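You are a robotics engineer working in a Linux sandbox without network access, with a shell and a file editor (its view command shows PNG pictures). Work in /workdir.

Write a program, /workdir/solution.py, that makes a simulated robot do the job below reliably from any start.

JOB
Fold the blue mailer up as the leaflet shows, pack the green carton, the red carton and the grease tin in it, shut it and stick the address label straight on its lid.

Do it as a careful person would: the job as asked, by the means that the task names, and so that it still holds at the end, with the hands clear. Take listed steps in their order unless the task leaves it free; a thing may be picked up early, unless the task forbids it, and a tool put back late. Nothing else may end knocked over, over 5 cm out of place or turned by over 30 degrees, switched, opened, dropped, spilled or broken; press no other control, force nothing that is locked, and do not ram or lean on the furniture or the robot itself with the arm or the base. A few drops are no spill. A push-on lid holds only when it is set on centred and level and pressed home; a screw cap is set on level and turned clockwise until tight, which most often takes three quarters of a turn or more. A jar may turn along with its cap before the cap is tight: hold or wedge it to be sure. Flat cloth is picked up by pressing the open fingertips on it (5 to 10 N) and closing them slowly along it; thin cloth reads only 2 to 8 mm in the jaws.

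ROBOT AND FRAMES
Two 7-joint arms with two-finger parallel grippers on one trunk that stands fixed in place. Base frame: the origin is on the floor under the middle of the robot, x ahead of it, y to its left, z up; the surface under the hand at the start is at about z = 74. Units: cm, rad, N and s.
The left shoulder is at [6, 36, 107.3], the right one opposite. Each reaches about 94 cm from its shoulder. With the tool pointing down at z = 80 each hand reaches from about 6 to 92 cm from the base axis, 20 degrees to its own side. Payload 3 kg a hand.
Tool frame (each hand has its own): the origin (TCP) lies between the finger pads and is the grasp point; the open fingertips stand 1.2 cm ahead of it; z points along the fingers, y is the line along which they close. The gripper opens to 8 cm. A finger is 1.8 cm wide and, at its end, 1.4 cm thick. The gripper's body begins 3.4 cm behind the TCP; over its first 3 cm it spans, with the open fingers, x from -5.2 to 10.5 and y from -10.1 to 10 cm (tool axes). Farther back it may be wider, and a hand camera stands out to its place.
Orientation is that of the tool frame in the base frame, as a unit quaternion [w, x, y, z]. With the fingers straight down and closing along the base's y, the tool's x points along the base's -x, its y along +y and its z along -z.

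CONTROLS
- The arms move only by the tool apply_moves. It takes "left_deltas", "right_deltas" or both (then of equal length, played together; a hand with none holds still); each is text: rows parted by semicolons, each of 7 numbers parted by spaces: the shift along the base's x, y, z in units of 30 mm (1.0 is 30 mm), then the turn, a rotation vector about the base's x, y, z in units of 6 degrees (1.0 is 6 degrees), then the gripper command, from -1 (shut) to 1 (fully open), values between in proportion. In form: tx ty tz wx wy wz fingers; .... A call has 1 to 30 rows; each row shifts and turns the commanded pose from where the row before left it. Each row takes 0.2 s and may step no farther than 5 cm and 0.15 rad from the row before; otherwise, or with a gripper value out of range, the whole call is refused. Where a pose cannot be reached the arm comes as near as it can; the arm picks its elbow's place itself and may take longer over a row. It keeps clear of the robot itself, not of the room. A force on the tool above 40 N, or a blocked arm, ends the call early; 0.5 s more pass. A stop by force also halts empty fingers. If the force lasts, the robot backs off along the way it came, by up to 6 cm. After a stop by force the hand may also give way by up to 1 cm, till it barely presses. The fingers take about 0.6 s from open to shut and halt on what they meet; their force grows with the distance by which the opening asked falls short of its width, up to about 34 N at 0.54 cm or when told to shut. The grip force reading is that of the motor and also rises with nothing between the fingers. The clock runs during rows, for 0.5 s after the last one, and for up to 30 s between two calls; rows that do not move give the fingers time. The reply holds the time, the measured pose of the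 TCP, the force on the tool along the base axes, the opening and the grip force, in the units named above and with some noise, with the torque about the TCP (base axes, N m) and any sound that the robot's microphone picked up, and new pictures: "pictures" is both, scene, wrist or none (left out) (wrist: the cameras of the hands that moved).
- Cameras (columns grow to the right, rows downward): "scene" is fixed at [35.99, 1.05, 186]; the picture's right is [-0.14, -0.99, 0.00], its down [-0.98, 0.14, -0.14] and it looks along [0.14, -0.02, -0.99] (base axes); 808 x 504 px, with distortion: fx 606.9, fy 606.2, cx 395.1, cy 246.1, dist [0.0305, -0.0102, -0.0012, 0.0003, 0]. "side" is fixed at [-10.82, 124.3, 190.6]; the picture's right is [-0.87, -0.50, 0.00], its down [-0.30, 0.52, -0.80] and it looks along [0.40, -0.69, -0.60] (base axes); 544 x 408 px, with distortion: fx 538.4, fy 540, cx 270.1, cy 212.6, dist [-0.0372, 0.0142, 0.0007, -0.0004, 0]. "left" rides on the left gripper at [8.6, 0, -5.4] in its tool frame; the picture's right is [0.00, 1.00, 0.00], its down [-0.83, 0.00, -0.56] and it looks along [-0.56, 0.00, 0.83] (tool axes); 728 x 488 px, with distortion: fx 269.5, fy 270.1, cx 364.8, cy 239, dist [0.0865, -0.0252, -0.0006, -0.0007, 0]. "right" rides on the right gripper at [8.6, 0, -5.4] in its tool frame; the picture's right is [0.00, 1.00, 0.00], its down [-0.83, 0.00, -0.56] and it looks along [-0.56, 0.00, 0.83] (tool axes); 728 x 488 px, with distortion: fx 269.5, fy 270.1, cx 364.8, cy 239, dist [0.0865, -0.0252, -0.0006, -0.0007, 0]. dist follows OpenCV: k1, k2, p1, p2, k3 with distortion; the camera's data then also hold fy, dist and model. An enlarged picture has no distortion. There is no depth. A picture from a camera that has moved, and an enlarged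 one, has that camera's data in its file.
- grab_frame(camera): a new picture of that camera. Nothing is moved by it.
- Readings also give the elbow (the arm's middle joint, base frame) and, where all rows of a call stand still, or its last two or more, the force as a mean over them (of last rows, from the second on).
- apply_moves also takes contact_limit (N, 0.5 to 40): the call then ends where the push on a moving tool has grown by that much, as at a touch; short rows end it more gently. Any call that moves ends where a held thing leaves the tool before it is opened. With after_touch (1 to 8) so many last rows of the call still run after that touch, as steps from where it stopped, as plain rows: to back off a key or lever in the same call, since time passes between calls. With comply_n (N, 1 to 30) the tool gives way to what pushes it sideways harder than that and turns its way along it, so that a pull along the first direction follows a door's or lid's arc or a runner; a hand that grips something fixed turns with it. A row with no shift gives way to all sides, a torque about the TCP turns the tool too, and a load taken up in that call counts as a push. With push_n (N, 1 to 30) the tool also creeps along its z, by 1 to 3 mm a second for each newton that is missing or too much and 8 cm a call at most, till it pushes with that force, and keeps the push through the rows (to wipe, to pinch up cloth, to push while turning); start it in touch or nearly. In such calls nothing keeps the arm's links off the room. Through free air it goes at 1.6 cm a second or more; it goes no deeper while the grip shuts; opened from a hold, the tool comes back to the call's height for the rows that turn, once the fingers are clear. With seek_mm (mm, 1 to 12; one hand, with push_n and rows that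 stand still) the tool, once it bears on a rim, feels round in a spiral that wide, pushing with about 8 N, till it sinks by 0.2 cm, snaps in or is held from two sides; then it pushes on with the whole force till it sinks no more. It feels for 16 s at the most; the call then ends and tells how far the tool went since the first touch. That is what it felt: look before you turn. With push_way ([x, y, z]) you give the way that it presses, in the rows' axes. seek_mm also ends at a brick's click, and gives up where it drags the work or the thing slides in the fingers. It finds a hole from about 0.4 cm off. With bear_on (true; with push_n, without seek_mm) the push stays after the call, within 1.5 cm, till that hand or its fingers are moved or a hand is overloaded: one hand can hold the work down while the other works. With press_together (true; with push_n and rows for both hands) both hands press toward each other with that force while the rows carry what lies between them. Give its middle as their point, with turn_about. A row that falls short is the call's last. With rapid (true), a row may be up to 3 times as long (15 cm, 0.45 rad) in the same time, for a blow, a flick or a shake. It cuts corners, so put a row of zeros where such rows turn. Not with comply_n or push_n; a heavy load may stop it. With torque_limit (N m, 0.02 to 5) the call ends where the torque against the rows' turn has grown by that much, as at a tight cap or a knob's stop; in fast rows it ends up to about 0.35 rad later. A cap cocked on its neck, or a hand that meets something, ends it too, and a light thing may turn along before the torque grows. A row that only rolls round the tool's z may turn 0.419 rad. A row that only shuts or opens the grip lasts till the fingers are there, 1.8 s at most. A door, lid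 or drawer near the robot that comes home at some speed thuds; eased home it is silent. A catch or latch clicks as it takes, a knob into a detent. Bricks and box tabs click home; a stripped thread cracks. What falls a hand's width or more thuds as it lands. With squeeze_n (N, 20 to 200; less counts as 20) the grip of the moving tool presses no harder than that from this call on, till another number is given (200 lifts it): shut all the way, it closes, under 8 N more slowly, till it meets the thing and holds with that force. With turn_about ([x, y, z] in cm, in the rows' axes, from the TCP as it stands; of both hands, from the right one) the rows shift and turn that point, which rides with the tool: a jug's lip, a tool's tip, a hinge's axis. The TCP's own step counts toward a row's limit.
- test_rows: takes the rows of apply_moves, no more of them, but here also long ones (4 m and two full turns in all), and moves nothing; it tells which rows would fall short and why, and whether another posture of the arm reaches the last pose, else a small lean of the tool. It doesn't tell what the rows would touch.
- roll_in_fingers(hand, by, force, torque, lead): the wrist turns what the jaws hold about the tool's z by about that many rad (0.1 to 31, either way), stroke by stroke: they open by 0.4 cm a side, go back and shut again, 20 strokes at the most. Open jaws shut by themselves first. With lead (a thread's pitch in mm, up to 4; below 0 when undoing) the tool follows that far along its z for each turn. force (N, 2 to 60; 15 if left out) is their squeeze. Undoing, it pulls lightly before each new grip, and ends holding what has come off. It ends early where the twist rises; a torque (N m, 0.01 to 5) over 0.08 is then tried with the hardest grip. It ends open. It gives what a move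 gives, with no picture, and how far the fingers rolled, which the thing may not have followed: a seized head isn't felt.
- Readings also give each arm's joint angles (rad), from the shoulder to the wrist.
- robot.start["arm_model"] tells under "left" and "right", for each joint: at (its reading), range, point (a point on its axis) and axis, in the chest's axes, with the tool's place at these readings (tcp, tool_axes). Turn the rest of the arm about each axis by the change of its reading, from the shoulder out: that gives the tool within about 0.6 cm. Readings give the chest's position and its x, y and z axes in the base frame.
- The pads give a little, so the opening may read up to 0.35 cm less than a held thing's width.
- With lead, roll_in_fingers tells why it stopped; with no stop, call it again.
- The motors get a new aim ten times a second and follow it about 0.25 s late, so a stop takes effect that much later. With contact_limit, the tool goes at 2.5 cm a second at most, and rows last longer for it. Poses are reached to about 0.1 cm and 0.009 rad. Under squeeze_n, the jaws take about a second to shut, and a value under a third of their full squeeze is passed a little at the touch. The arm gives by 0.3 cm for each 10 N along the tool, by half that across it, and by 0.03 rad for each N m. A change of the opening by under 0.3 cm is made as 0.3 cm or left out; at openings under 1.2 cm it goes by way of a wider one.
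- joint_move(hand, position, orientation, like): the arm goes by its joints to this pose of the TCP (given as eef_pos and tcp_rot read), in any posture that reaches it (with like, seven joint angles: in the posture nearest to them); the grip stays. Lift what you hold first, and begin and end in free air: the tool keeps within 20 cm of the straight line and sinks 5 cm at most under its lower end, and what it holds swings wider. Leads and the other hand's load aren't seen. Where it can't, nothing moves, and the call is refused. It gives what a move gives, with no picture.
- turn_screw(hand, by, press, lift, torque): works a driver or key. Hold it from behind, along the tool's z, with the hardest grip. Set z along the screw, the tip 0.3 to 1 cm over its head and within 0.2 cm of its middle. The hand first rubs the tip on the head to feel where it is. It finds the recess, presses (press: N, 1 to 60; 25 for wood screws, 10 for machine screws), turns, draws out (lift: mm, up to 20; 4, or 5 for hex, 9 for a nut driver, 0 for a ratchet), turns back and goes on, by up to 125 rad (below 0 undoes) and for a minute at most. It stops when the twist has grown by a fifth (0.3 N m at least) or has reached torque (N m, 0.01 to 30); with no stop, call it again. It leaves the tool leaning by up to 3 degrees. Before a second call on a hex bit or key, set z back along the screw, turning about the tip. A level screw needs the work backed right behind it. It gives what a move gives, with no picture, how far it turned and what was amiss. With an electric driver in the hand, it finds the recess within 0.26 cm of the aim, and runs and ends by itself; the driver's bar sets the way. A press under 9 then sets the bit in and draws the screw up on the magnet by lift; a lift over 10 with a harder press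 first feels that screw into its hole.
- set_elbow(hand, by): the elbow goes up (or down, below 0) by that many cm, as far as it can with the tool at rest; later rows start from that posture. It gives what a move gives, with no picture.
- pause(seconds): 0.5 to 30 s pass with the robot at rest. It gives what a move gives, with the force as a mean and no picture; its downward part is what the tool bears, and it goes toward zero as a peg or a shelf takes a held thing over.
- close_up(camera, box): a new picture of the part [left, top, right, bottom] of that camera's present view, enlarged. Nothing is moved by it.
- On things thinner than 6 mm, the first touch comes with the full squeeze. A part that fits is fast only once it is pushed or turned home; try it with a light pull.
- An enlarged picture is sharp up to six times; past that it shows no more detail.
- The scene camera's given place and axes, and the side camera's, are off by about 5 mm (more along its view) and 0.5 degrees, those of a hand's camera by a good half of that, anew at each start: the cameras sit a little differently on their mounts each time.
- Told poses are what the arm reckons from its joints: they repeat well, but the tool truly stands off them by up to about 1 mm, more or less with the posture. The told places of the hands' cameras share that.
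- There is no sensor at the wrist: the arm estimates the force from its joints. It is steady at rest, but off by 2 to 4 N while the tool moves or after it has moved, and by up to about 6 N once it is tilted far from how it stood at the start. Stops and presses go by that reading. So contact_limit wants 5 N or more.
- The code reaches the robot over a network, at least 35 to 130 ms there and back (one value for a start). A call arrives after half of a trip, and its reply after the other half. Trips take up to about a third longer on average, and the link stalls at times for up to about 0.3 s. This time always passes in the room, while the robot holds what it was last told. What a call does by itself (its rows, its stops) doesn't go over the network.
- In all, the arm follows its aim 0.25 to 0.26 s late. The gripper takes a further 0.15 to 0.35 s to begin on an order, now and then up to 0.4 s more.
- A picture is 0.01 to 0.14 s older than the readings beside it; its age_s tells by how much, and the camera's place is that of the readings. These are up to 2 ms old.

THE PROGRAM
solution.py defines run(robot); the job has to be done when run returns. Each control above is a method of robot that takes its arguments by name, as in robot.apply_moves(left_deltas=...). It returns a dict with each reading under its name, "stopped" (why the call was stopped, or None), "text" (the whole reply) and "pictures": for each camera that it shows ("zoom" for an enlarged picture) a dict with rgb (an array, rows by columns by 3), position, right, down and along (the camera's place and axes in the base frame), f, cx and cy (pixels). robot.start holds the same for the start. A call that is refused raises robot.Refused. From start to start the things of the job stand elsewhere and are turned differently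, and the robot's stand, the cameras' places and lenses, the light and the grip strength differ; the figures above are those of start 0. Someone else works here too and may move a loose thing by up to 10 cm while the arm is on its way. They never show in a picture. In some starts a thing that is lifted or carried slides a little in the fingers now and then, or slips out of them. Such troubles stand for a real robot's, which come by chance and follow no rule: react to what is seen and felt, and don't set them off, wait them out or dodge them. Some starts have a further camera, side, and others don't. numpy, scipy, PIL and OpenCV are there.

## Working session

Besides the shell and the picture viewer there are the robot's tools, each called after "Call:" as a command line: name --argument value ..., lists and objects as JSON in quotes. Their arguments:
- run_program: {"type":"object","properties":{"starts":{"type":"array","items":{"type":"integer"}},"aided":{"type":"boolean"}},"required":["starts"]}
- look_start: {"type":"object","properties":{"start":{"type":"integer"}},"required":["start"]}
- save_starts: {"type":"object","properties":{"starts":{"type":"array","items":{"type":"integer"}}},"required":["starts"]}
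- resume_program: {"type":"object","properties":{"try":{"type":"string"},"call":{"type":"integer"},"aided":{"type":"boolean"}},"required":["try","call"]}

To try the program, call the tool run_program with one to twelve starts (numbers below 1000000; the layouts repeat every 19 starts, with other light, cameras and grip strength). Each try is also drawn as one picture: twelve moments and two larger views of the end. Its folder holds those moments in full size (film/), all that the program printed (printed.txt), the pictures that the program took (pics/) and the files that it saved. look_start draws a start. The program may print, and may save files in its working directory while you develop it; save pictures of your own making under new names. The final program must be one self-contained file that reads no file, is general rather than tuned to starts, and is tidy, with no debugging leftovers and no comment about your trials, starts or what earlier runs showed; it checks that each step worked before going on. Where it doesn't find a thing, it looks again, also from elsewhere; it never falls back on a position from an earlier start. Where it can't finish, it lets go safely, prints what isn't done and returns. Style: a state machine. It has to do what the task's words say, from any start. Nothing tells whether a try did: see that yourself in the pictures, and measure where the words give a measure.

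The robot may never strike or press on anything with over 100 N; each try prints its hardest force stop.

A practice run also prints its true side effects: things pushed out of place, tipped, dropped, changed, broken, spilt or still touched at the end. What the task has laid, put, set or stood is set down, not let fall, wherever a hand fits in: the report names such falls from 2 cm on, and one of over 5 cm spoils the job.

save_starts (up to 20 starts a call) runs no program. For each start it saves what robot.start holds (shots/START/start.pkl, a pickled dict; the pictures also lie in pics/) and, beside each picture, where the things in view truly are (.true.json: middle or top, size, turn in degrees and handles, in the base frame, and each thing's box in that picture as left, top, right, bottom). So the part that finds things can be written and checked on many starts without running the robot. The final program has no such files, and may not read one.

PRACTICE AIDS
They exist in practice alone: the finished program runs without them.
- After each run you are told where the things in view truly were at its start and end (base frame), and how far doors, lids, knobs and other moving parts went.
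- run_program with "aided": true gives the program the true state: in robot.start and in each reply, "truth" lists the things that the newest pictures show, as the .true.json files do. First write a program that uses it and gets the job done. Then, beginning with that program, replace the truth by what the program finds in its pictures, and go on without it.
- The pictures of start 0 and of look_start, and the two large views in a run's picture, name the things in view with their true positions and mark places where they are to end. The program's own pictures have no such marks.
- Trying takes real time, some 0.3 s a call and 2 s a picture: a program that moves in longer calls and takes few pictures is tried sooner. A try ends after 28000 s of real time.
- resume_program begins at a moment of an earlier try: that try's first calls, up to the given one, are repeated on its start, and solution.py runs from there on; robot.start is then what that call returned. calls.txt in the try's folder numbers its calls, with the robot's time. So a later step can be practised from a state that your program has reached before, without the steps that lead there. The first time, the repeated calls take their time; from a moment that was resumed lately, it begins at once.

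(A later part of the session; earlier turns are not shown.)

```bash
cd /workdir; cat dev/f/60_job.py
```

```text
# ---------------------------------------------------------------- the job

SWING = (((7, 118, 4), (12, 118, 9), (18, 118, 15), (26, 118, 23)),      # lid, tuck flap, the hand's tilt
         ((35, 117, 28), (43, 116, 24), (50, 115, 19), (58, 114, 14)),
         ((63, 113, 10), (68, 111, 6), (72, 109, 3)))
SHUT = {'lid': 91.0, 'tuck': 88.5}
RESUME = {'back_wall': 'square_up'}            # where a state that was cut short is taken up again
PATIENCE = 15           # how often a state may be entered

# For each of the goods: its place on the floor, how far off its middle and how deep it is gripped.
Slot = namedtuple('Slot', 'u v off_centre depth')
SLOTS = {'green carton': Slot(2.9, 0.65, 0.95, 0.85),
         'red carton': Slot(-2.9, 0.65, 0.95, 0.85),
         'grease tin': Slot(0.0, -0.3, 0.0, 1.2)}


Stuck = namedtuple('Stuck', 'x y z turn')


def locked(end):
    """The folds of a finished end of the mailer."""
    return {end + ' outer': 89.6, end + ' top': 92.5, end + ' inner': 87.0,
            end + ' front ear': 89.5, end + ' back ear': 89.5, 'front': 89.5, 'back': 89.5}


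class Job:
    """The state machine. A state checks whether its step is done, does it if not, and names the next state."""

    def __init__(self, robot):
        self.arms = Arms(robot)
        self.eyes = Eyes(self.arms)
        self.mailer = self.bench = self.interrupted = None
        self.folds, self.hoped = dict(FLAT), {}
        self.places = {}                # where each of the goods was last seen or laid
        self.side = -1                  # the end whose wall is next
        self.squeezes = 0               # how often that wall has been pressed home
        self.lean = 0.0                 # of the hand that holds one of the goods or the label
        self.visits = Counter()
        self.to_do = ['fold the mailer', *(f'pack the {name}' for name in SLOTS), 'shut the lid', 'stick the label']

    def run(self):
        state = 'survey'
        while state != 'done' and self.visits[state] < PATIENCE:
            self.visits[state] += 1
            try:
                state = getattr(self, state)()
            except Trouble as trouble:
                print(f'{state}: {trouble}')
                if state != 'recover':
                    self.interrupted = RESUME.get(state, state)
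                state = 'recover'

    # -------- moving and looking

    def go(self, frame, work=None, aid=None, **options):
        paths = {}
        for hand, path in ((frame.work, work), (frame.aid, aid)):
            if path is not None:
                paths[hand] = [frame.place(pose) for pose in ([path] if isinstance(path, Pose) else path)]
        self.arms.move(paths, **options)

    def expect(self, *loose, **hoped):
        """Notes which folds the step may change, and the angles that it works toward."""
        self.hoped = dict(hoped, **{name: self.folds[name] for name in loose})

    def look(self, *free):
        """Measures the mailer's place and the named folds anew, with the hands where they are."""
        self.mailer, self.folds = self.eyes.find_mailer(self.mailer, [self.folds], free, parked=False)

    def stand_back(self, in_doubt=False):
        """Parks the hands and sees what the step has done."""
        self.arms.park()
        guesses = [dict(self.folds, **self.hoped)] + [self.folds] * in_doubt
        self.mailer, self.folds = self.eyes.find_mailer(self.mailer, guesses, tuple(self.hoped), parked=True)
        self.folds['floor'] *= self.folds['floor'] > 6

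    def approach(self, side, work=None, aid=None):
        """Brings the hands to their hovers, makes sure that the mailer is still there, and gives its frame."""
        before = self.mailer
        self.go(before.facing(side), work, aid, **FAST)
        self.look()
        if self.mailer.offset_from(before) > 1.0:
            raise Trouble('the mailer has been moved')
        return self.mailer.facing(side)

    def is_at_mailer(self, point):
        return (np.abs(self.mailer.from_base(point)[:2]) < (9, HALF_DEPTH)).all()

    def tick_off(self, part):
        self.to_do = [other for other in self.to_do if other != part]

    # -------- holding the mailer by its front wall

    def hold_card(self, hand, name='mailer'):
        self.arms.confirm_hold(hand, name, 0.12, 0.8)

    def take_front_wall(self, side, u, lean):
        grip, floor = wall_grip(self.folds['front'], u, lean), self.folds['floor']
        frame = self.approach(side, aid=self.round_the_lid(grip) + [tipped(grip.shifted(0, -1, 9, jaws=4), floor)])
        self.go(frame, aid=[tipped(pose, floor) for pose in (
            grip.shifted(0, -0.4, 3, jaws=4), grip.shifted(0, -0.4, jaws=4, rows=3), grip.using(4), grip.using(0, 5))])
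        self.hold_card(frame.aid)
        return frame, grip

    def leave_front_wall(self, frame, grip):
        self.go(frame, aid=grip.using(3.5))
        clear = grip.shifted(*(-3 * grip.R[:, 2]), jaws=3.5, rows=3)
        self.go(frame, aid=[clear.shifted(0, -0.5), grip.shifted(-2, -2, 9, jaws=3.5)] + self.round_the_lid(grip))

    def round_the_lid(self, grip):
        return [grip.shifted(-10, -5, 15, jaws=4)] if self.folds['back'] > 60 else []

    def anchor(self, side):
        """Takes the front wall of the finished box, coming in front of the wings; also gives the way back."""
        grip = wall_grip(89.5, -5, 0, 4.8)
        way = [grip.shifted(*shift, jaws=3.4) for shift in ((-12, -7, 15), (0, -5, 7), (0, -0.5, 4.4))]
        frame = self.approach(side, aid=way[:2])
        self.go(frame, aid=[way[2], grip.shifted(dv=-0.5, jaws=3.4, rows=4), grip.using(3.4, 2), grip.using(0, 5)])
        self.hold_card(frame.aid)
        return frame, grip, [grip.using(3.4, 4)] + [grip.shifted(*shift, jaws=3.4) for shift in (
            (0, -0.8, 0), (0, -0.8, 4.4), (0, -7, 6), (-12, -7, 15))]

    def carry(self, frame, grip, goal, lift):
        """Takes the mailer by its front wall to the goal, its back edge trailing on the table."""
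        self.go(frame, aid=grip.shifted(dz=lift, rows=4))
        self.folds['floor'] = 0.0
        try:
            self.go(goal, aid=grip.shifted(dz=lift), step=2, turn=3.4)
        finally:
            self.mailer = frame_held(self.arms.pose(frame.aid), frame.place(grip), frame)
        if self.arms.touch_down(goal.aid, goal.place(grip)) > 0.15:          # the wall has slid in the jaws
            loose = goal.take(self.arms.aim[goal.aid]).using(1.6, 4)
            self.go(goal, aid=[loose, grip.using(1.6, 3), grip.using(0, 5)])
            self.hold_card(goal.aid)
        else:
            self.go(goal, aid=grip)

    # -------- states: the front and back walls

    def survey(self):
        self.mailer, self.bench = self.eyes.survey()
        self.places = dict.fromkeys(SLOTS, self.bench.board.frame.to_base(rise(BOARD_TOP + GOOD_HEIGHT)))
        return 'front_wall'

    def near_side(self):
        return 1 if self.mailer.yaw < -90 else -1

    def overhang_lacking(self):
        corner = self.mailer.facing(self.near_side()).to_base((6.5, -HALF_DEPTH - WALL, 0))
        return corner[0] - self.bench.edge + 3.2

    def overhang(self):
        """Pushes the blank by its side flaps till the front wall stands out over the table's edge."""
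        need = self.overhang_lacking()
        if need < 0.8:
            return 'front_wall'
        self.expect()
        touches = [tips_at((16.6, 7.95, 0.17), tool(0, -18), 0), tips_at((-16.6, 7.95, 0), tool(180), 0)]
        frame = self.approach(1, *[touch.shifted(dz=10) for touch in touches])
        du, dv = self.bench.push_for(frame, need)
        self.go(frame, *[ease_down(touch, 0.15) for touch in touches])
        ways = []
        for hand, touch in zip((frame.work, frame.aid), touches):
            level = frame.from_base(self.arms.pose(hand).p)[2] + 0.07
            start = touch.shifted(0, 0, level - touch.p[2], rows=2)
            end = start.shifted(du, dv - 0.7)
            ways.append([start, start.shifted(dv=-0.7), end.using(0, int(need / 0.35) + 3),
                         end.shifted(0, 0.6, 0.3), end.shifted(0, 0.6, 10)])
        self.go(frame, *ways)
        self.mailer = Frame(*frame.to_base((du, dv, 0))[:2], frame.yaw)
        self.stand_back()
        return 'overhang'

    def front_wall(self):
        """One hand pins the floor while the other gets under the front wall and folds it over."""
        if self.folds['front'] > 78:
            return 'square_up'
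        if self.folds['front'] < 25 and self.overhang_lacking() >= 0.8:
            return 'overhang'
        self.expect(front=87.0, **{end + ' front ear': -12.0 for end in END.values()})
        hover, down, up = hold_down(-2.5, 1.9, 90, 22)
        fold, back = front_wall_path(self.folds['front'])
        frame = self.approach(self.near_side(), tips_at((6.5, -15.5, 9), tool(-90, 12), 0), hover)
        self.go(frame, aid=down)
        self.go(frame, fold)
        self.arms.wait(15)
        self.go(frame, back)
        self.go(frame, [tips_at((15, -3.5, 10), tool(-80), 0), tips_at((21, 1, 17), tool(-45), 0)], up)
        self.stand_back()
        return 'front_wall'

    def square_up(self):
        """Sets the blank square, where the back wall can be worked on."""
        if self.folds['back'] > 62 and not self.folds['floor']:
            return 'side_wall'
        goal = self.bench.place_for('back wall', self.near_side())
        if self.mailer.offset_from(goal) < 2.0 + self.folds['floor'] / 10:
            return 'back_wall'
        self.expect('floor', 'back', 'front')
        frame, grip = self.take_front_wall(goal.side, -3, 0)
        self.carry(frame, grip, goal, 3.5)
        self.leave_front_wall(goal, grip)
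        self.stand_back()
        return 'square_up'

    def back_wall(self):
        """Starts the back crease by swinging the floor up, then folds the wall over by the lid."""
        self.expect('lid', 'front', floor=0.0, back=78.0)
        frame, grip = self.take_front_wall(1, -6.5, 20)
        if self.folds['back'] < 38:
            self.start_back_crease(frame, grip)
        back = self.folds['back']
        self.go(frame, aid=floor_raised(grip, [angle for angle in (45, 35, 25, 15, 5) if angle < self.folds['floor']]
                                        + [0]))
        self.folds['floor'] = 0.0
        self.go(frame, [tips_at((9, 26, 24), tool(0, 18), 0), behind_tuck(back - 9, 5, gap=1),
                        behind_tuck(back - 3, 5, 3)])
        self.leave_front_wall(frame, grip)
        hover, down, up = hold_down(-20.5, 0, 180, 10, depth=0.6)
        self.go(frame, aid=[hover] + down)
        self.go(frame, [behind_tuck(angle, np.interp(angle, (42, 90), (5, 3.6)))
                        for angle in (50, 60, 70, 85, 95, 105, 115, 125, 132, 137) if angle > back])
        self.arms.wait(15)
        self.go(frame, [behind_tuck(angle) for angle in (125, 110, 95, 80, 70, 62)]
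                + [tips_at((7, 17, 28), tool(0, 18), 0)])
        self.go(frame, tips_at((24, 10, 28), tool(0), 0), up)
        self.stand_back()
        return 'square_up'

    def start_back_crease(self, frame, grip):
        other = frame.facing(-1)
        hover, down, up = hold_down(-7.5, 9.3, 90, 22, 8, jaws=0)
        self.go(other, aid=hover, **FAST)
        self.go(other, aid=down)
        self.go(frame, aid=floor_raised(grip, [angle for angle in (5, 12, 20, 30, 40, 50, 60, 70, 77, 83)
                                               if angle > self.folds['floor']]))
        self.folds.update(floor=44.0, back=45.0)
        self.arms.wait(10)
        self.go(frame, aid=floor_raised(grip, (72, 60, 50, 44)))
        self.go(other, aid=up + [tips_at((-20, 18, 25), tool(180), 0)])

    # -------- states: the side walls

    def side_wall(self):
        """Folds the ears of one end in, and rolls its side wall over them till the tabs click home."""
        end, first = END[self.side], self.side < 0
        outer, roll_in = self.folds[end + ' outer'], self.folds[end + ' top'] + self.folds[end + ' inner']
        if outer > 76 and (self.arms.clicks >= 2 or self.squeezes >= 2 and roll_in > 150):
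            self.folds.update(locked(end))
            self.side, self.squeezes, self.arms.clicks = -self.side, 0, 0
            return 'side_wall' if first else 'centre'
        self.expect('lid', **locked(end))
        goal = self.bench.place_for(end + ' wall', self.side)
        frame, grip = self.take_front_wall(self.side, -5.5, 15 if first else 21)
        self.carry(frame, grip, goal, 1.5)
        self.look(*['back'] * first)
        frame = self.mailer.facing(self.side)
        grip = frame.take(goal.place(grip))
        onward = [on_inner_wall(90, angle, 15, 4.7, 7) for angle in (69, 80)] + [astride_side(11.6, 5.6, 15, 7)]
        if outer < 30:
            self.fold_ears(frame)
            self.get_under_side(frame, grip)
            self.go(frame, side_rolled(32, 14))
        elif roll_in < 80 and outer < 76:                       # it has sprung back half way
            start = on_inner_wall(outer - 25, roll_in, 25, 4.8)
            self.go(frame, [start.shifted(2, 0, 10), start] + side_rolled(outer - 10, roll_in))
        else:
            onward = side_embraced(outer)
        if first:
            self.leave_front_wall(frame, grip)
            self.raise_back_wall(frame)
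        self.go(frame, onward)
        self.lock_side(frame)
        if first:
            loose = astride_far_wing(90, 3, 4)
            self.go(frame, aid=[loose, loose.shifted(-6, 0, 6, rows=1)])
        else:
            self.leave_front_wall(frame, grip)
        self.stand_back()
        return 'side_wall'

    def fold_ears(self, frame):
        back_ear, front_ear = (f'{END[frame.side]} {name}' for name in ('back ear', 'front ear'))
        back = self.folds['back']
        if self.folds[back_ear] < 68:
            start, last = on_back_ear(0, back, 3, gap=1.2), on_back_ear(72, back)
            self.go(frame, [start.shifted(7, 0, 12, rows=1), start.shifted(4, 0, 2, rows=1), start])
            self.go(frame, [on_back_ear(ear, back) for ear in (0, 20, 35, 50, 65, 90, 110, 125, 140, 146)])
            self.folds[back_ear] = 81.0
            self.arms.wait(5)
            self.go(frame, [on_back_ear(110, back), on_back_ear(90, back), last, last.shifted(1, -4, 8, R=tool(-90))])
        if self.folds[front_ear] < 65:
            start, last = on_front_ear(-12, 3, gap=0.8), on_front_ear(65)
            self.go(frame, [start.shifted(dz=7, rows=1), start]
                    + [on_front_ear(ear) for ear in (-12, 0, 20, 40, 60, 80, 100, 120, 140)])
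            self.folds[front_ear] = 78.0
            self.arms.wait(5)
            self.go(frame, [on_front_ear(110), on_front_ear(85), last, last.shifted(1, 0, 12)])
        self.look(*['back'] * (frame.side < 0), back_ear, front_ear)
        if min(self.folds[back_ear], self.folds[front_ear]) < 55:
            raise Trouble('an ear is not folded in')

    def get_under_side(self, frame, grip):
        """Lifts the mailer till a finger gets under the side flap, and sets it down again."""
< truncated lines 305-337 >
..., 3), tips_at((10, -1, 9.3), tool(-90), 4.5),
                        tips_at((17, -3, 11), tool(-90), 4.5), tips_at((23, -6, 20), tool(-70), 4.5)])

    # -------- states: packing

    def centre(self):
        self.tick_off('fold the mailer')
        return 'centre' if self.recentre(2.5) else 'pick'

    def recentre(self, tolerance):
        """Brings the box to the place for packing and shutting, if it is farther from it than that."""
        goal = self.bench.place_for('packing', 1)
        if self.mailer.offset_from(goal) < tolerance:
            return False
        self.expect('lid')
        frame, grip, leave = self.anchor(1)
        self.carry(frame, grip, goal, 1.5)
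        self.go(goal, aid=leave)
        self.stand_back()
        return True

    def next_good(self):
        return next((name for name in SLOTS if f'pack the {name}' in self.to_do), None)

    def pick(self):
        """Takes up the next of the goods, unless it lies in the mailer."""
        name = self.next_good()
        if not name:
            return 'wing'
        self.expect('lid')
        good = self.eyes.seek(GOODS[name], self.places[name])
        if good:
            self.places[name] = good.top
        if self.is_at_mailer(self.places[name]):
            self.tick_off(f'pack the {name}')
            return 'pick'
        if not good:
            raise Trouble(f'the {name} is not seen')
        pose = self.hover_over(name, good)
        self.arms.move({'left': [pose.shifted(dz=6), pose.shifted(dz=2.5)]})
        if self.arms.touch_down('left', pose, 0.4, 10) > 0.5:
            raise Trouble(f'the fingers do not get down beside the {name}')
        self.arms.move({'left': [pose, pose.using(4.3, 5)]})
        self.arms.confirm_hold('left', name, 4.55, 5.3)
        self.arms.move({'left': [pose.shifted(dz=2, jaws=4.3, rows=3), pose.shifted(dz=9, jaws=4.3)]})
        return 'place'

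    def hover_over(self, name, good):
        """Comes down over the thing till it is twice seen in the same place, and gives the pose to grip it in."""
        slot, yaw = SLOTS[name], -20.0
        for height in (14, 6, 6, 6, 6, None):
            top = vec(*good.top[:2], self.bench.height_at(good.top) + GOOD_HEIGHT)
            if name == 'grease tin':                            # leaning away, the hand reaches nearer
                self.lean = np.interp(top[0], (27, 42), (18, 0))
                R = tool(0, self.lean)
            else:
                self.lean, yaw = 0.0, wrap(good.yaw, np.clip(yaw - 90, -130, -95), 180)
                R = rot_z(yaw) @ DOWN
            pose = tips_at(top - rise(slot.depth) + R[:, 0] * slot.off_centre, R, 6.2)
            if height is None:
                break
            if height == 6 and np.linalg.norm((pose.shifted(dz=6).p - self.arms.aim['left'].p)) < 0.6:
                return pose
            self.arms.move({'left': [pose.shifted(dz=height)]}, **FAST)
            good = self.eyes.find(GOODS[name], top, ['left'])
            if not good or self.is_at_mailer(good.top):
                break
            self.places[name] = good.top
        raise Trouble(f'the {name} does not stay in sight and in place')

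    def place(self):
        """Lays the cartons side by side on the floor, and the tin on them."""
        if 'left' not in self.arms.held:
            return 'pick'
        name = self.arms.held['left'].name
        slot = SLOTS[name]
        low = tips_at((-slot.u, slot.v - slot.off_centre, 2.6 + 2.5 * sin(self.lean)), tool(-90, self.lean), 4.3)
        frame = self.approach(-1, [low.shifted(20 + slot.u, -9, 9), low.shifted(0, -4, 9), low.shifted(dz=7.4)])
        self.go(frame, [low.shifted(dz=7.4), low.shifted(dz=4.5)])
        self.places[name] = self.mailer.to_base((slot.u, slot.v, 2.5))
        self.arms.touch_down('left', frame.place(low), 0.3, 10)
        self.go(frame, frame.take(self.arms.aim['left']).using(5.6, 4))
        self.go(frame, [low.shifted(dz=4.5, jaws=5.6, rows=4), low.shifted(dz=6.4, jaws=5.6),
                        low.shifted(0, -6, 11, jaws=5.6), low.shifted(20 + slot.u, -9, 14, jaws=5.6)])
        self.stand_back()
        return 'pick'

    # -------- states: the lid

    def wing(self):
        """Folds a wing of the lid so far that it springs back to just inside the side wall."""
        side = next((side for side in (1, -1) if self.folds[END[side] + ' wing'] < 86), None)
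        if not side:
            return 'crease_tuck'
        if self.recentre(6):
            return 'wing'
        name = END[side] + ' wing'
        self.expect('lid', **{name: 93.0})
        frame, _, leave = self.anchor(side)
        now = self.folds[name] - 8 * (self.folds[name] > 20)
        start, last = on_wing(now, 3, gap=1), on_wing(80)
        self.go(frame, [start.shifted(7, 0, 8, rows=1), start.shifted(4, 0, 2, rows=1), start], step=4)
        self.go(frame, [on_wing(angle) for angle in (0, 10, 20, 30, 45, 60, 75, 90, 105, 120, 140, 150, 160)
                        if angle >= now - 5])
        self.arms.wait(8)
        self.go(frame, [on_wing(135), on_wing(110), last, last.shifted(4, -2, 8, R=tool(-90))])
        self.go(frame, aid=leave)
        self.stand_back()
        return 'wing'

    def crease_tuck(self):
        """Starts the tuck flap's crease in the jaws, so that the flap leans forward."""
        self.expect('lid', 'tuck')
        frame, _, leave = self.anchor(-1)
        now = self.folds['tuck'] * (self.folds['tuck'] > 10)
        self.go(frame, [tips_at((16, 3, 29), tool(-30), 4), tuck_pinch(now, 4, 1, off=5), tuck_pinch(now, 4, 3),
                        tuck_pinch(now, 0, 5)])
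        self.hold_card(frame.work, 'flap')
        self.go(frame, [tuck_pinch(angle) for angle in (8, 16, 24, 32, 40, 50) if angle > min(now, 45)])
        self.expect('lid', tuck=25.0)
        self.arms.wait(3)
        self.go(frame, [tuck_pinch(40), tuck_pinch(28), tuck_pinch(25, 4, 4), tuck_pinch(25, 4, 2, off=4)])
        self.go(frame, aid=leave)
        self.stand_back()
        return 'shut'

    def shut(self):
        """Folds the tuck flap down against the lid and, holding both so, swings the lid shut."""
        lid, tuck = self.folds['lid'], self.folds['tuck']
        if lid > 82:
            self.folds.update(SHUT)
            self.tick_off('shut the lid')
            return 'take_label'
        self.expect(**SHUT)
        astride = lid < 62
        if lid < 18:
            self.fold_tuck()
        elif astride:
            self.take_ridge(lid, tuck)
        else:
            self.approach(-1, on_lid(lid, 6.5).shifted(dz=6))
        for legs in SWING:
            legs = [leg for leg in legs if leg[0] > self.folds['lid'] + 2]
            if legs and astride:
                self.look()
                self.go(self.mailer.facing(-1), [astride_ridge(*leg) for leg in legs])
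                self.folds.update(lid=legs[-1][0] - 6.0, tuck=legs[-1][1] + 4.0)
        self.look()
        frame, start = self.mailer.facing(-1), self.folds['lid'] + 7
        self.go(frame, [on_lid(start, 5.5), on_lid(start + 1, 6.5)])
        self.folds.update(lid=start - 6, tuck=178 - start)
        self.look()
        frame = self.mailer.facing(-1)
        self.go(frame, [on_lid(lid, 6.5) for lid in (80, 85, 91, 97) if lid > start])
        self.arms.wait(12)
        self.go(frame, [on_lid(91, 6.5), on_lid(84, 6.5), on_lid(84, 6.5).shifted(dz=8)])
        self.stand_back()
        return 'shut'

    def fold_tuck(self):
        """One finger bears the tuck flap down while the other backs the upright lid."""
        frame = self.approach(-1, [on_tuck_edge(25, 1, above=9).shifted(du=10), on_tuck_edge(25, 1, above=5)])
        self.go(frame, [on_tuck_edge(25, 2, above=1), on_tuck_edge(25, 3, above=0.2)]
                + [on_tuck_edge(tuck) for tuck in (30, 38, 46, 58, 70, 82)])
        self.go(frame, [astride_ridge(4, tuck, 0, slack) for tuck, slack in ((100, 0.8), (110, 0.5), (118, 0.1))])
        self.folds.update(lid=3.0, tuck=118.0)

    def take_ridge(self, lid, tuck):
        """Gets astride the tuck crease of a lid that has sprung half open."""
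        tilt = 10.0
        first = astride_ridge(lid, tuck, tilt, 0.4, 0.7)
        frame = self.approach(-1, first.shifted(dz=7, jaws=8))
        self.go(frame, [first.shifted(dz=2, jaws=8), first]
                + [astride_ridge(lid + 3, tuck + (116 - tuck) * share, tilt, 0, 0.7 + 0.3 * share)
                   for share in (0.2, 0.4, 0.6, 0.8, 1)])
        self.folds['tuck'] = 116.0

    # -------- states: the label

    def take_label(self):
        """Bends up the end of the label that stands out from its feeder, pinches it and peels the label off."""
        def pinch(v, z, jaws, rows):
            return label_pinch(0, v, z, 58, self.lean, jaws, rows)

        self.expect()
        label = self.eyes.seek(LABEL, self.bench.label.top)
        if label and self.is_at_mailer(label.top):
            return 'smooth_label'
        if not label or abs(label.top[2] - TABLE - FEEDER_TOP) > 1:
            raise Trouble('the label is not seen on its feeder')
        # Close to the shoulder the hand has to come in from the side; after a failure it takes the other way.
        self.lean = 35.0 * ((label.top[0] < 43.5) == self.visits['take_label'] % 2)
        self.go(label_frame(label), tips_at((0, 4, 17), tool(0, -35), 3), **FAST)
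        feeder = self.follow_label(label)
        self.go(feeder, [label_pinch(0, 1, 16, 58, self.lean or -35, 3, 1), pinch(-4.6, 11, 4.5, 1)], **FAST)
        self.follow_label(label)
        self.go(feeder, [pinch(-4.8, 8, 4.5, 2), pinch(-4.5, 5.8, 4.5, 2), pinch(-3.1, 5.8, 4.5, 4),
                         pinch(-2.85, 6.6, 3.6, 4), pinch(-2.55, 7.6, 2.6, 4), pinch(-2.15, 8.1, 1.5, 4),
                         pinch(-2.15, 8.1, 0, 5)])
        self.arms.confirm_hold('right', 'label', 0.012, 0.3)
        self.go(feeder, [pinch(-1.4, 11, 0, 6), pinch(2, 16, 0, 8)])
        return 'stick_label'

    def follow_label(self, before):
        """The label's frame, if it is still where it was."""
        label = self.eyes.find(LABEL, before.top, ['right'])
        if not label or label_frame(label).offset_from(label_frame(before), 4) > 1.2:
            raise Trouble('the label is not where it was')
        return label_frame(label)

    def stick_label(self):
        """Lays the label's free end on the lid, pins it there and lets go of the other end."""
        if 'right' not in self.arms.held:
            return 'take_label'
        held, pitch = Pinched(self.lean, 0.0, 0.0, 5.0), 35 + 0.43 * self.lean
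        shown = label_pinch(LABEL_U, -4, 13.5, pitch, held.lean, 0)
        watch = tips_at((LABEL_U, 5, 14), tool(105, 27), 2.4)
        pin = tips_at((LABEL_U, 3, RIM), tool(105, 25 + 0.29 * held.lean), 2.4, corner=(0.85, 0, TIP))
        frame = self.approach(1, [label_pinch(LABEL_U, -4, 18, 58, held.lean, 0, 1), shown])
        self.go(frame, aid=[tips_at((-12, 8, 22), tool(135), 2.4), watch])
        held = self.eyes.find_held_label('right', 'left', held)
        lay, leave = label_laid(held, pitch)
        self.go(frame, aid=pin.shifted(0, 2, 3))
        frame = self.approach(1, lay[0].shifted(dz=1.3))
        self.go(frame, lay[:2])
        del self.arms.held['right']                             # from here on the glue holds it
        self.go(frame, lay[2:])
        self.go(frame, aid=[pin.shifted(dz=1, rows=3), pin.shifted(dz=0.2, rows=3), pin.shifted(dz=-0.35, rows=6)])
        self.go(frame, leave)
        self.go(frame, [leave[-1].shifted(0, -3, 5), tips_at((16, -6, 22), tool(0), 1.5)],
                [pin.shifted(dz=1, rows=3), pin.shifted(dz=7)])
        self.stand_back()
        return 'smooth_label'

    def smooth_label(self):
        """Dabs the label down along its length, and presses the lid home beside it."""
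        label = self.label_on_lid()
        dabs = [tips_at((-label.x, label.y + v, RIM), tool(-90), 2.2) for v in (3, 0, -3)]
        frame = self.approach(-1, dabs[0].shifted(dz=7))
        self.go(frame, [dab.shifted(dz=dz, rows=rows) for dab in dabs
                        for dz, rows in ((2, 2), (0.35, 3), (-0.25, 4), (0.35, 3), (2, 2))])
        touch = tips_at((-label.x, -4.1, RIM), tool(-90), 8)
        frame = self.approach(-1, touch.shifted(dz=9))
        self.go(frame, [touch.shifted(dz=4), touch.shifted(dz=0.4, rows=6), touch.shifted(dz=-1.0, rows=5)])
        self.arms.wait(5)
        self.go(frame, [touch.shifted(dz=0.4, rows=4), touch.shifted(dz=9)])
        self.stand_back()
        return 'inspect'

    def label_on_lid(self):
        """The label's place, turn and height in the mailer's frame."""
        label = self.eyes.seek(LABEL, self.mailer.to_base((LABEL_U, 0, RIM)))
        if not label or not self.is_at_mailer(label.top):
            raise Trouble('the label is not seen on the lid')
        return Stuck(*self.mailer.from_base(label.top), wrap(label.yaw - self.mailer.yaw, -90, 180))

    def inspect(self):
        label = self.label_on_lid()
        if label.z > RIM + 0.35:                                # the lid or the label still stands up
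            return 'smooth_label'
        if abs(label.turn) < 6 and abs(label.x) < 5.8 and abs(label.y) < 1.6:
            self.tick_off('stick the label')
        return 'done'

    # -------- states: when something goes wrong

    def recover(self):
        """Takes the hands away, sees how things stand, and goes back to the step."""
        self.withdraw(keep=(*SLOTS, 'label'))
        if self.mailer:
            self.stand_back(in_doubt=True)
        return self.interrupted

    def withdraw(self, keep=()):
        """Sets down and lets go of all but the things to keep, and backs the hands out to their parks."""
        arms = self.arms
        arms.settle(HANDS)
        for hand, hold in list(arms.held.items()):
            if hold.name not in (*keep, 'flap'):
                with suppress(Trouble):
                    depth = arms.tips(hand)[2] - TABLE - 0.5
                    arms.touch_down(hand, arms.aim[hand].shifted(dz=-depth), max(depth / 30, 0.2))
        ways = {}
        for hand in HANDS:
            here = arms.aim[hand]
            if hand not in arms.held or arms.held[hand].name not in keep:
                here = here.using(min(arms.opening(hand) + 2, 8), 4)
            if self.mailer and arms.tips(hand)[2] < TABLE + 30:
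                ways[hand] = way_out(here, self.mailer.facing(1 if hand == 'right' else -1))
        for leg in range(3):
            try:
                arms.move({hand: [way[leg]] for hand, way in ways.items()}, step=2)
            except Trouble:
                arms.settle(HANDS)
        arms.park()
        arms.settle(HANDS)


def run(robot):
    job = Job(robot)
    try:
        job.run()
    finally:
        if job.to_do:
            with suppress(Trouble):
                job.withdraw()
            print('Not done:', ', '.join(job.to_do))
```

```bash
cd /workdir; sed -n 300,342p dev/f/60_job.py; cat dev/f/50_moves.py
```

```text
        if min(self.folds[back_ear], self.folds[front_ear]) < 55:
            raise Trouble('an ear is not folded in')

    def get_under_side(self, frame, grip):
        """Lifts the mailer till a finger gets under the side flap, and sets it down again."""
        def lifted(share, rows=2):
            up = max(share, 0)
            tilt = rot_x(12 * up * first) @ rot_y(-4 * up)
            return grip.turned(tilt, grip.p).shifted(dz=(7 if first else 4.6) * share, rows=rows)

        first = frame.side < 0
        self.go(frame, under_side(28).shifted(dz=12), [lifted(0.3, 3), lifted(1, 5)])
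        self.go(frame, [under_side(26), under_side(23.5, 5)])
        self.go(frame, [under_side(u, 3) for u in (23.3, 22.9, 22.4, 22.0)],
                [lifted(share) for share in (0.6, 0.3, 0.1, -0.02)])

    def raise_back_wall(self, frame):
        back = self.folds['back']
        start = astride_far_wing(back, 7)
        self.go(frame, aid=[start.shifted(-7, -10, 6, rows=1), start.shifted(-6, 0, 2, rows=1), start]
                + [astride_far_wing(angle, 1.6) for angle in np.linspace(back, 90, 4)] + [astride_far_wing(90, 0, 5)])
        self.hold_card(frame.aid, 'flap')

    def lock_side(self, frame):
        """Sinks the jaws astride the wall, shuts them on it and rocks them till both tabs are home."""
        self.go(frame, [astride_side(11, 5.5, 15, 6.2), astride_side(10.5, 5.4, 15, 5.4),
                        astride_side(10.4, 4.5, 12, 5.4), astride_side(10.3, 3.1, 0, 5.4, rows=4)])
        self.go(frame, [astride_side(10.1, 3.2, 0, jaws) for jaws in (4.6, 3.8, 3.0, 2.2)])
        self.go(frame, astride_side(10, 3.2, 0, 0, 1.6))
        for roll in (3, 5, 7, 9):
            self.go(frame, astride_side(10, 3.2, roll, 0, 1.0))
            if self.arms.opening(frame.work) < 1.0:
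                break
        self.go(frame, [astride_side(10, 3.2, -roll, 0, (0.92 + 2.2 * sin(roll)) / cos(roll))
                        for roll in (0, 5, 10, 15)])
        self.squeezes += 1
        self.go(frame, astride_side(10, 3.2, -15, 3.2, 1.5))
        self.go(frame, [tips_at((9.5, 0, 4.5), tool(-90), 4.5, 3), tips_at((10, -1, 9.3), tool(-90), 4.5),
                        tips_at((17, -3, 11), tool(-90), 4.5), tips_at((23, -6, 20), tool(-70), 4.5)])

    # -------- states: packing

    def centre(self):
# ---------------------------------------------------------------- ways of the hands, in the mailer's frame
# They are written for the end at +u; a mirrored frame makes them serve the other end.

def ease_down(pose, depth):
    """Comes down to a pose that just touches, and on by depth, slowly enough not to strike."""
    return [pose.shifted(dz=3), pose.shifted(dz=0.9), pose.shifted(dz=0.4, rows=3), pose.shifted(dz=0.4),
            pose.shifted(dz=-depth, rows=int(np.ceil((0.4 + depth) / 0.05)))]


def hold_down(u, v, azimuth, lean, roll=0.0, jaws=8.0, depth=0.45):
    """The hover, the way down and the way up of a hand that pins flat card to the table."""
    R, toward = tool(azimuth, lean, roll), vec(cos(azimuth), sin(azimuth), 0)
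    touch = tips_at((u, v, 0.15 + FINGER * sin(roll)), R, jaws, corner=(0.85, 0, TIP))
    down = ease_down(touch, depth + 0.15)
    down[-1] = down[-1].shifted(*(-0.25 * (depth + 0.15) * toward))      # the leaning hand gives sideways
    return touch.shifted(dz=12), down, [touch.shifted(dz=0.5, rows=3), touch.shifted(dz=12)]


def front_wall_path(angle):
    """Shut fingers get under the front wall, which stands at that angle, and fold it well past upright."""
    def under_edge(fold, reach, rows=3, back=0.0):
        edge = (6.5, -HALF_DEPTH - WALL * cos(fold) - back, WALL * sin(fold))
        return tips_at(edge, tool(-90, 17), 0, rows, corner=(-0.87, 0, TIP - reach))

    def on_face(fold, lean, lever, rows=3, gap=0.0):
        return touching('front', {'front': fold}, tool(-90, lean), 0, 6.5, lever, rows, gap, (1, -1))

    if angle < 55:
        fold = [under_edge(angle, -3, 1, 2), under_edge(angle, 1.9, 2, 1), under_edge(angle, 1.9, 2, 0.3)]
        fold += [under_edge(*leg) for leg in ((8, 1.7, 4), (20, 1.45), (30, 1.25), (45, 1.0), (60, 1.2))
                 if leg[0] > angle]
    else:
        fold = [on_face(60, 20, 5.5, 3, 1.0).shifted(dz=4), on_face(60, 20, 5.5, 3, 1.0)]
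    fold += [on_face(a, lean, 5.5) for a, lean in ((75, 22), (90, 25), (110, 30), (125, 30), (135, 30))]
    fold += [on_face(a, 30, -3.9 / cos(a)) for a in (140, 146, 152)]
    back = [on_face(a, lean, 5.2, 2) for a, lean in ((135, 30), (120, 30), (100, 25), (85, 22), (70, 20))]
    return fold, back + [tips_at((9, -9.5, 9.5), tool(-90, 10), 0)]


def wall_grip(front, u, lean, height=5.5):
    """The pose in which the aid hand pinches the front wall from above."""
    return Pose(on_panel('front', {'front': front}, u, -HALF_DEPTH - height, CARD / 2),
                rot_x(90 - front) @ tool(180, lean), 0)


def tipped(pose, angle):
    """The pose swung up with the floor about the back crease."""
    return pose.turned(rot_x(-angle), (0, HALF_DEPTH, CARD / 2))


def floor_raised(grip, angles):
    """Ways of the hand on the front wall that swing the floor up; the wall bends outward on the way."""
    return [tipped(grip.turned(rot_x(0.35 * angle), (0, -HALF_DEPTH, CARD / 2)), angle).using(0, 2)
            for angle in angles]


def behind_tuck(back, lever=4.0, rows=2, gap=0.0):
    """Shut fingers behind the tuck flap, which hold the back wall and the lid at that angle."""
    folds = {'back': back, 'lid': np.interp(back, (40, 80), (0, 12)), 'tuck': 3}
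    return touching('tuck', folds, tool(0, 18), 0, 4, lever, rows, gap, (1, -1))


def on_back_ear(ear, back, rows=2, gap=0.0):
    """One open finger behind the back ear. The push also raises a back wall that leans."""
    azimuth, outward, forward, along, lever, raised = (
        np.interp(ear, (0, 20, 35, 50, 65, 90, 120, 140), column) for column in (
            (-5, -30, -52, -75, -92, -103, -108, -108), (28, 26, 21, 15, 10, 6, 2, 0),
            (3, 10, 12, 12, 12, 14, 16, 18), (8.8, 8.8, 9.2, 9.6, 9.8, 10, 10, 10),
            (4, 4, 4, 4, 3.9, 3.8, 3.8, 3.8), (2, 9, 10, 10, 8, 3, -1, -4)))
    folds = {'back': back + raised * (back < 85), 'right back ear': ear}
    return touching('right back ear', folds, leaning(azimuth, outward, forward), 8, along, lever, rows, gap)


def on_front_ear(ear, rows=2, gap=0.0):
    return touching('right front ear', {'front': 89, 'right front ear': ear}, tool(-90), 8, -9.0, 3.3, rows, gap)


def under_side(u, rows=2):
    return tips_at((u, -1, 4.35), tool(-90, 0, 28), 0, rows, corner=(0, FINGER, TIP))


def on_inner_wall(outer, roll_in, roll, lever, jaws=0.0, rows=2):
    folds = {'right outer': outer, 'right top': roll_in / 2, 'right inner': roll_in / 2}
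    return touching('right inner', folds, tool(-90, 0, roll), jaws, 0, lever, rows)


def astride_side(u, z, roll, jaws, width=None, rows=3):
    """The jaws astride the side wall, with the outer finger's pad at (u, z)."""
    width = jaws if width is None else width
    setback = 2.2 if roll < 0 else 0.0
    return tips_at((u, 0, z + setback), tool(-90, 0, roll), jaws, rows, corner=(0, -width / 2, TIP - setback))


def side_rolled(outer, roll_in):
    """A finger behind the inner wall raises the side and rolls it over as far as leaves the back ear free."""
    up = [on_inner_wall(angle, roll_in, np.interp(angle, (32, 42, 65, 90), (28, 25, 25, 15)), 4.7)
          for angle in np.linspace(outer, 90, 6)]
    over = [on_inner_wall(90, angle, 15, 4.7, 7) for angle in np.linspace(min(roll_in + 6, 58), 58, 4)]
    return up + [over[0].using(7, 6)] + over[1:]


def side_embraced(outer):
    """The jaws come down over a side that is rolled in but leans outward, and bring it upright along its arc."""
    def at_ridge(angle, gap=0.0):
        u, _, z = on_panel('right outer', {'right outer': angle}, 16.85, 0)
        return astride_side(u + gap, z - 0.9, np.interp(angle, (45, 85), (32, 15)), 5.6 + gap)

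    start = at_ridge(outer, 1.5)
    return [start.shifted(dz=9, rows=1), start] + [at_ridge(angle) for angle in np.linspace(outer, 85, 5)]


def astride_far_wing(back, jaws, rows=3):
    """The aid hand's jaws astride the lid's wing, by which they bring the back wall upright."""
    lid = np.interp(back, (70, 90), (0, 3))
    point = on_panel('left wing', {'back': back, 'lid': lid}, -13, 20, CARD / 2)
    return Pose(point, rot_x(lid) @ tool(180, 15), jaws, rows)


def on_wing(wing, rows=2, gap=0.0):
    azimuth, outward, forward = (
        np.interp(wing, (0, 30, 60, 90, 120, 160), column) for column in (
            (-55, -70, -90, -95, -97, -97), (12, 9, 5, 0, 0, 0), (0, 3, 6, 10, 15, 22)))
    return touching('right wing', {'back': 89.5, 'right wing': wing}, leaning(azimuth, outward, forward),
                    8, 18.8, 4.4, rows, gap)


def tuck_pinch(tuck, jaws=0.0, rows=2, off=0.0):
    point = on_panel('tuck', {'back': 89.5, 'tuck': tuck}, 5, 28.6 + off, CARD / 2)
    return Pose(point, rot_x(tuck) @ tool(0), jaws, rows)


def on_tuck_edge(tuck, rows=2, above=0.0):
    """The front finger on the tuck flap's edge, the other behind the lid."""
    folds = {'back': 89.5, 'lid': np.interp(tuck, (25, 45, 90), (0, 2, 5)), 'tuck': tuck}
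    return tips_at(on_panel('tuck', folds, 0, 29.88) + rise(above), tool(0), 6.3, rows, corner=(0, 4.05, TIP))


def astride_ridge(lid, tuck, tilt, slack=0.0, reach=1.0, rows=3):
    """The jaws astride the tuck crease: one fingertip on the tuck flap, the other on the lid."""
    ridge = on_panel('lid', {'back': 89.5, 'lid': lid}, 0, RIDGE, CARD / 2)
    slope = lid - 0.5 - tilt
    flap = 180 - slope - tuck
    depth = reach * min(4.3 * cos(slope), 5.2 * cos(flap))
    front = -(depth * sin(max(flap, 0)) + CARD / 2) / cos(flap)
    rear = (depth * sin(slope) + CARD / 2) / cos(slope) + slack
    tips = ridge + rot_x(tilt) @ vec(0, (front + rear) / 2, -depth)
    return tips_at(tips, rot_x(tilt) @ tool(0), rear - front, rows)


def on_lid(lid, jaws, rows=3):
    """The rear fingertip on the lid, 4.3 cm behind the tuck crease."""
    point = on_panel('lid', {'back': 89.5, 'lid': lid}, 0, RIDGE - 4.3)
    return tips_at(point, tool(0), jaws, rows, corner=(0, -jaws / 2, TIP))


def label_pinch(u, v, z, pitch, lean, jaws, rows=3):
    """The fingers pitched toward +v, with the lower one's tip at (u, v, z), and leant in the plane of their pads."""
    pose = tips_at((u, v, z), rot_x(90 - pitch) @ tool(0), jaws, rows, corner=(0, jaws / 2, TIP))
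    return pose._replace(R=pose.R @ rot_y(-lean))


def label_laid(held, pitch):
    """The way of a hand that sets the label's far end on the lid and swings down round it; and its way off."""
    length, slope = LABEL_OUT + held.out + 4 - TIP, pitch + held.droop
    lowest = np.degrees(np.arcsin((FINGER * cos(pitch) + 0.25) / length))
    lay = []
    for share in (0, 0.35, 0.7, 1):
        angle = slope + share * (lowest - slope)
        chord = length * (1 - np.radians(slope - angle) ** 2 / 10) - 0.15 * share
        v, z = 4.1 - chord * cos(angle), RIM + chord * sin(angle)
        lay.append(label_pinch(LABEL_U - held.aside, v, z, pitch, held.lean, 0, 4))
    loose = label_pinch(LABEL_U - held.aside, v, z, pitch, held.lean, 1.5)
    return lay, [loose.using(1.5, 7)] + [loose.shifted(0, -back, back / 20) for back in (0.5, 1.2, 2.2, 4)]


def way_out(pose, frame):
    """From a pose in the base frame: there, back along the fingers till above the walls, then aside and up."""
    here = frame.take(pose)
    clear = here.shifted(*(-np.clip(10.5 - here.p[2], 3, 8) * here.R[:, 2]), rows=3)
    aside = clear.shifted(np.clip(24 - clear.p[0], 0, 14), 3 * np.sign(clear.p[1] - 4), 10)
    return [frame.place(waypoint) for waypoint in (here, clear, aside)]


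def frame_held(pose, grip, frame):
    """Where a thing that had that frame has gone with the hand, from the grip to the pose (base frame)."""
    turn = rotvec(pose.R @ grip.R.T)[2]
    return Frame(*(pose.p + rot_z(turn) @ (frame.origin - grip.p))[:2], frame.yaw + turn)
```

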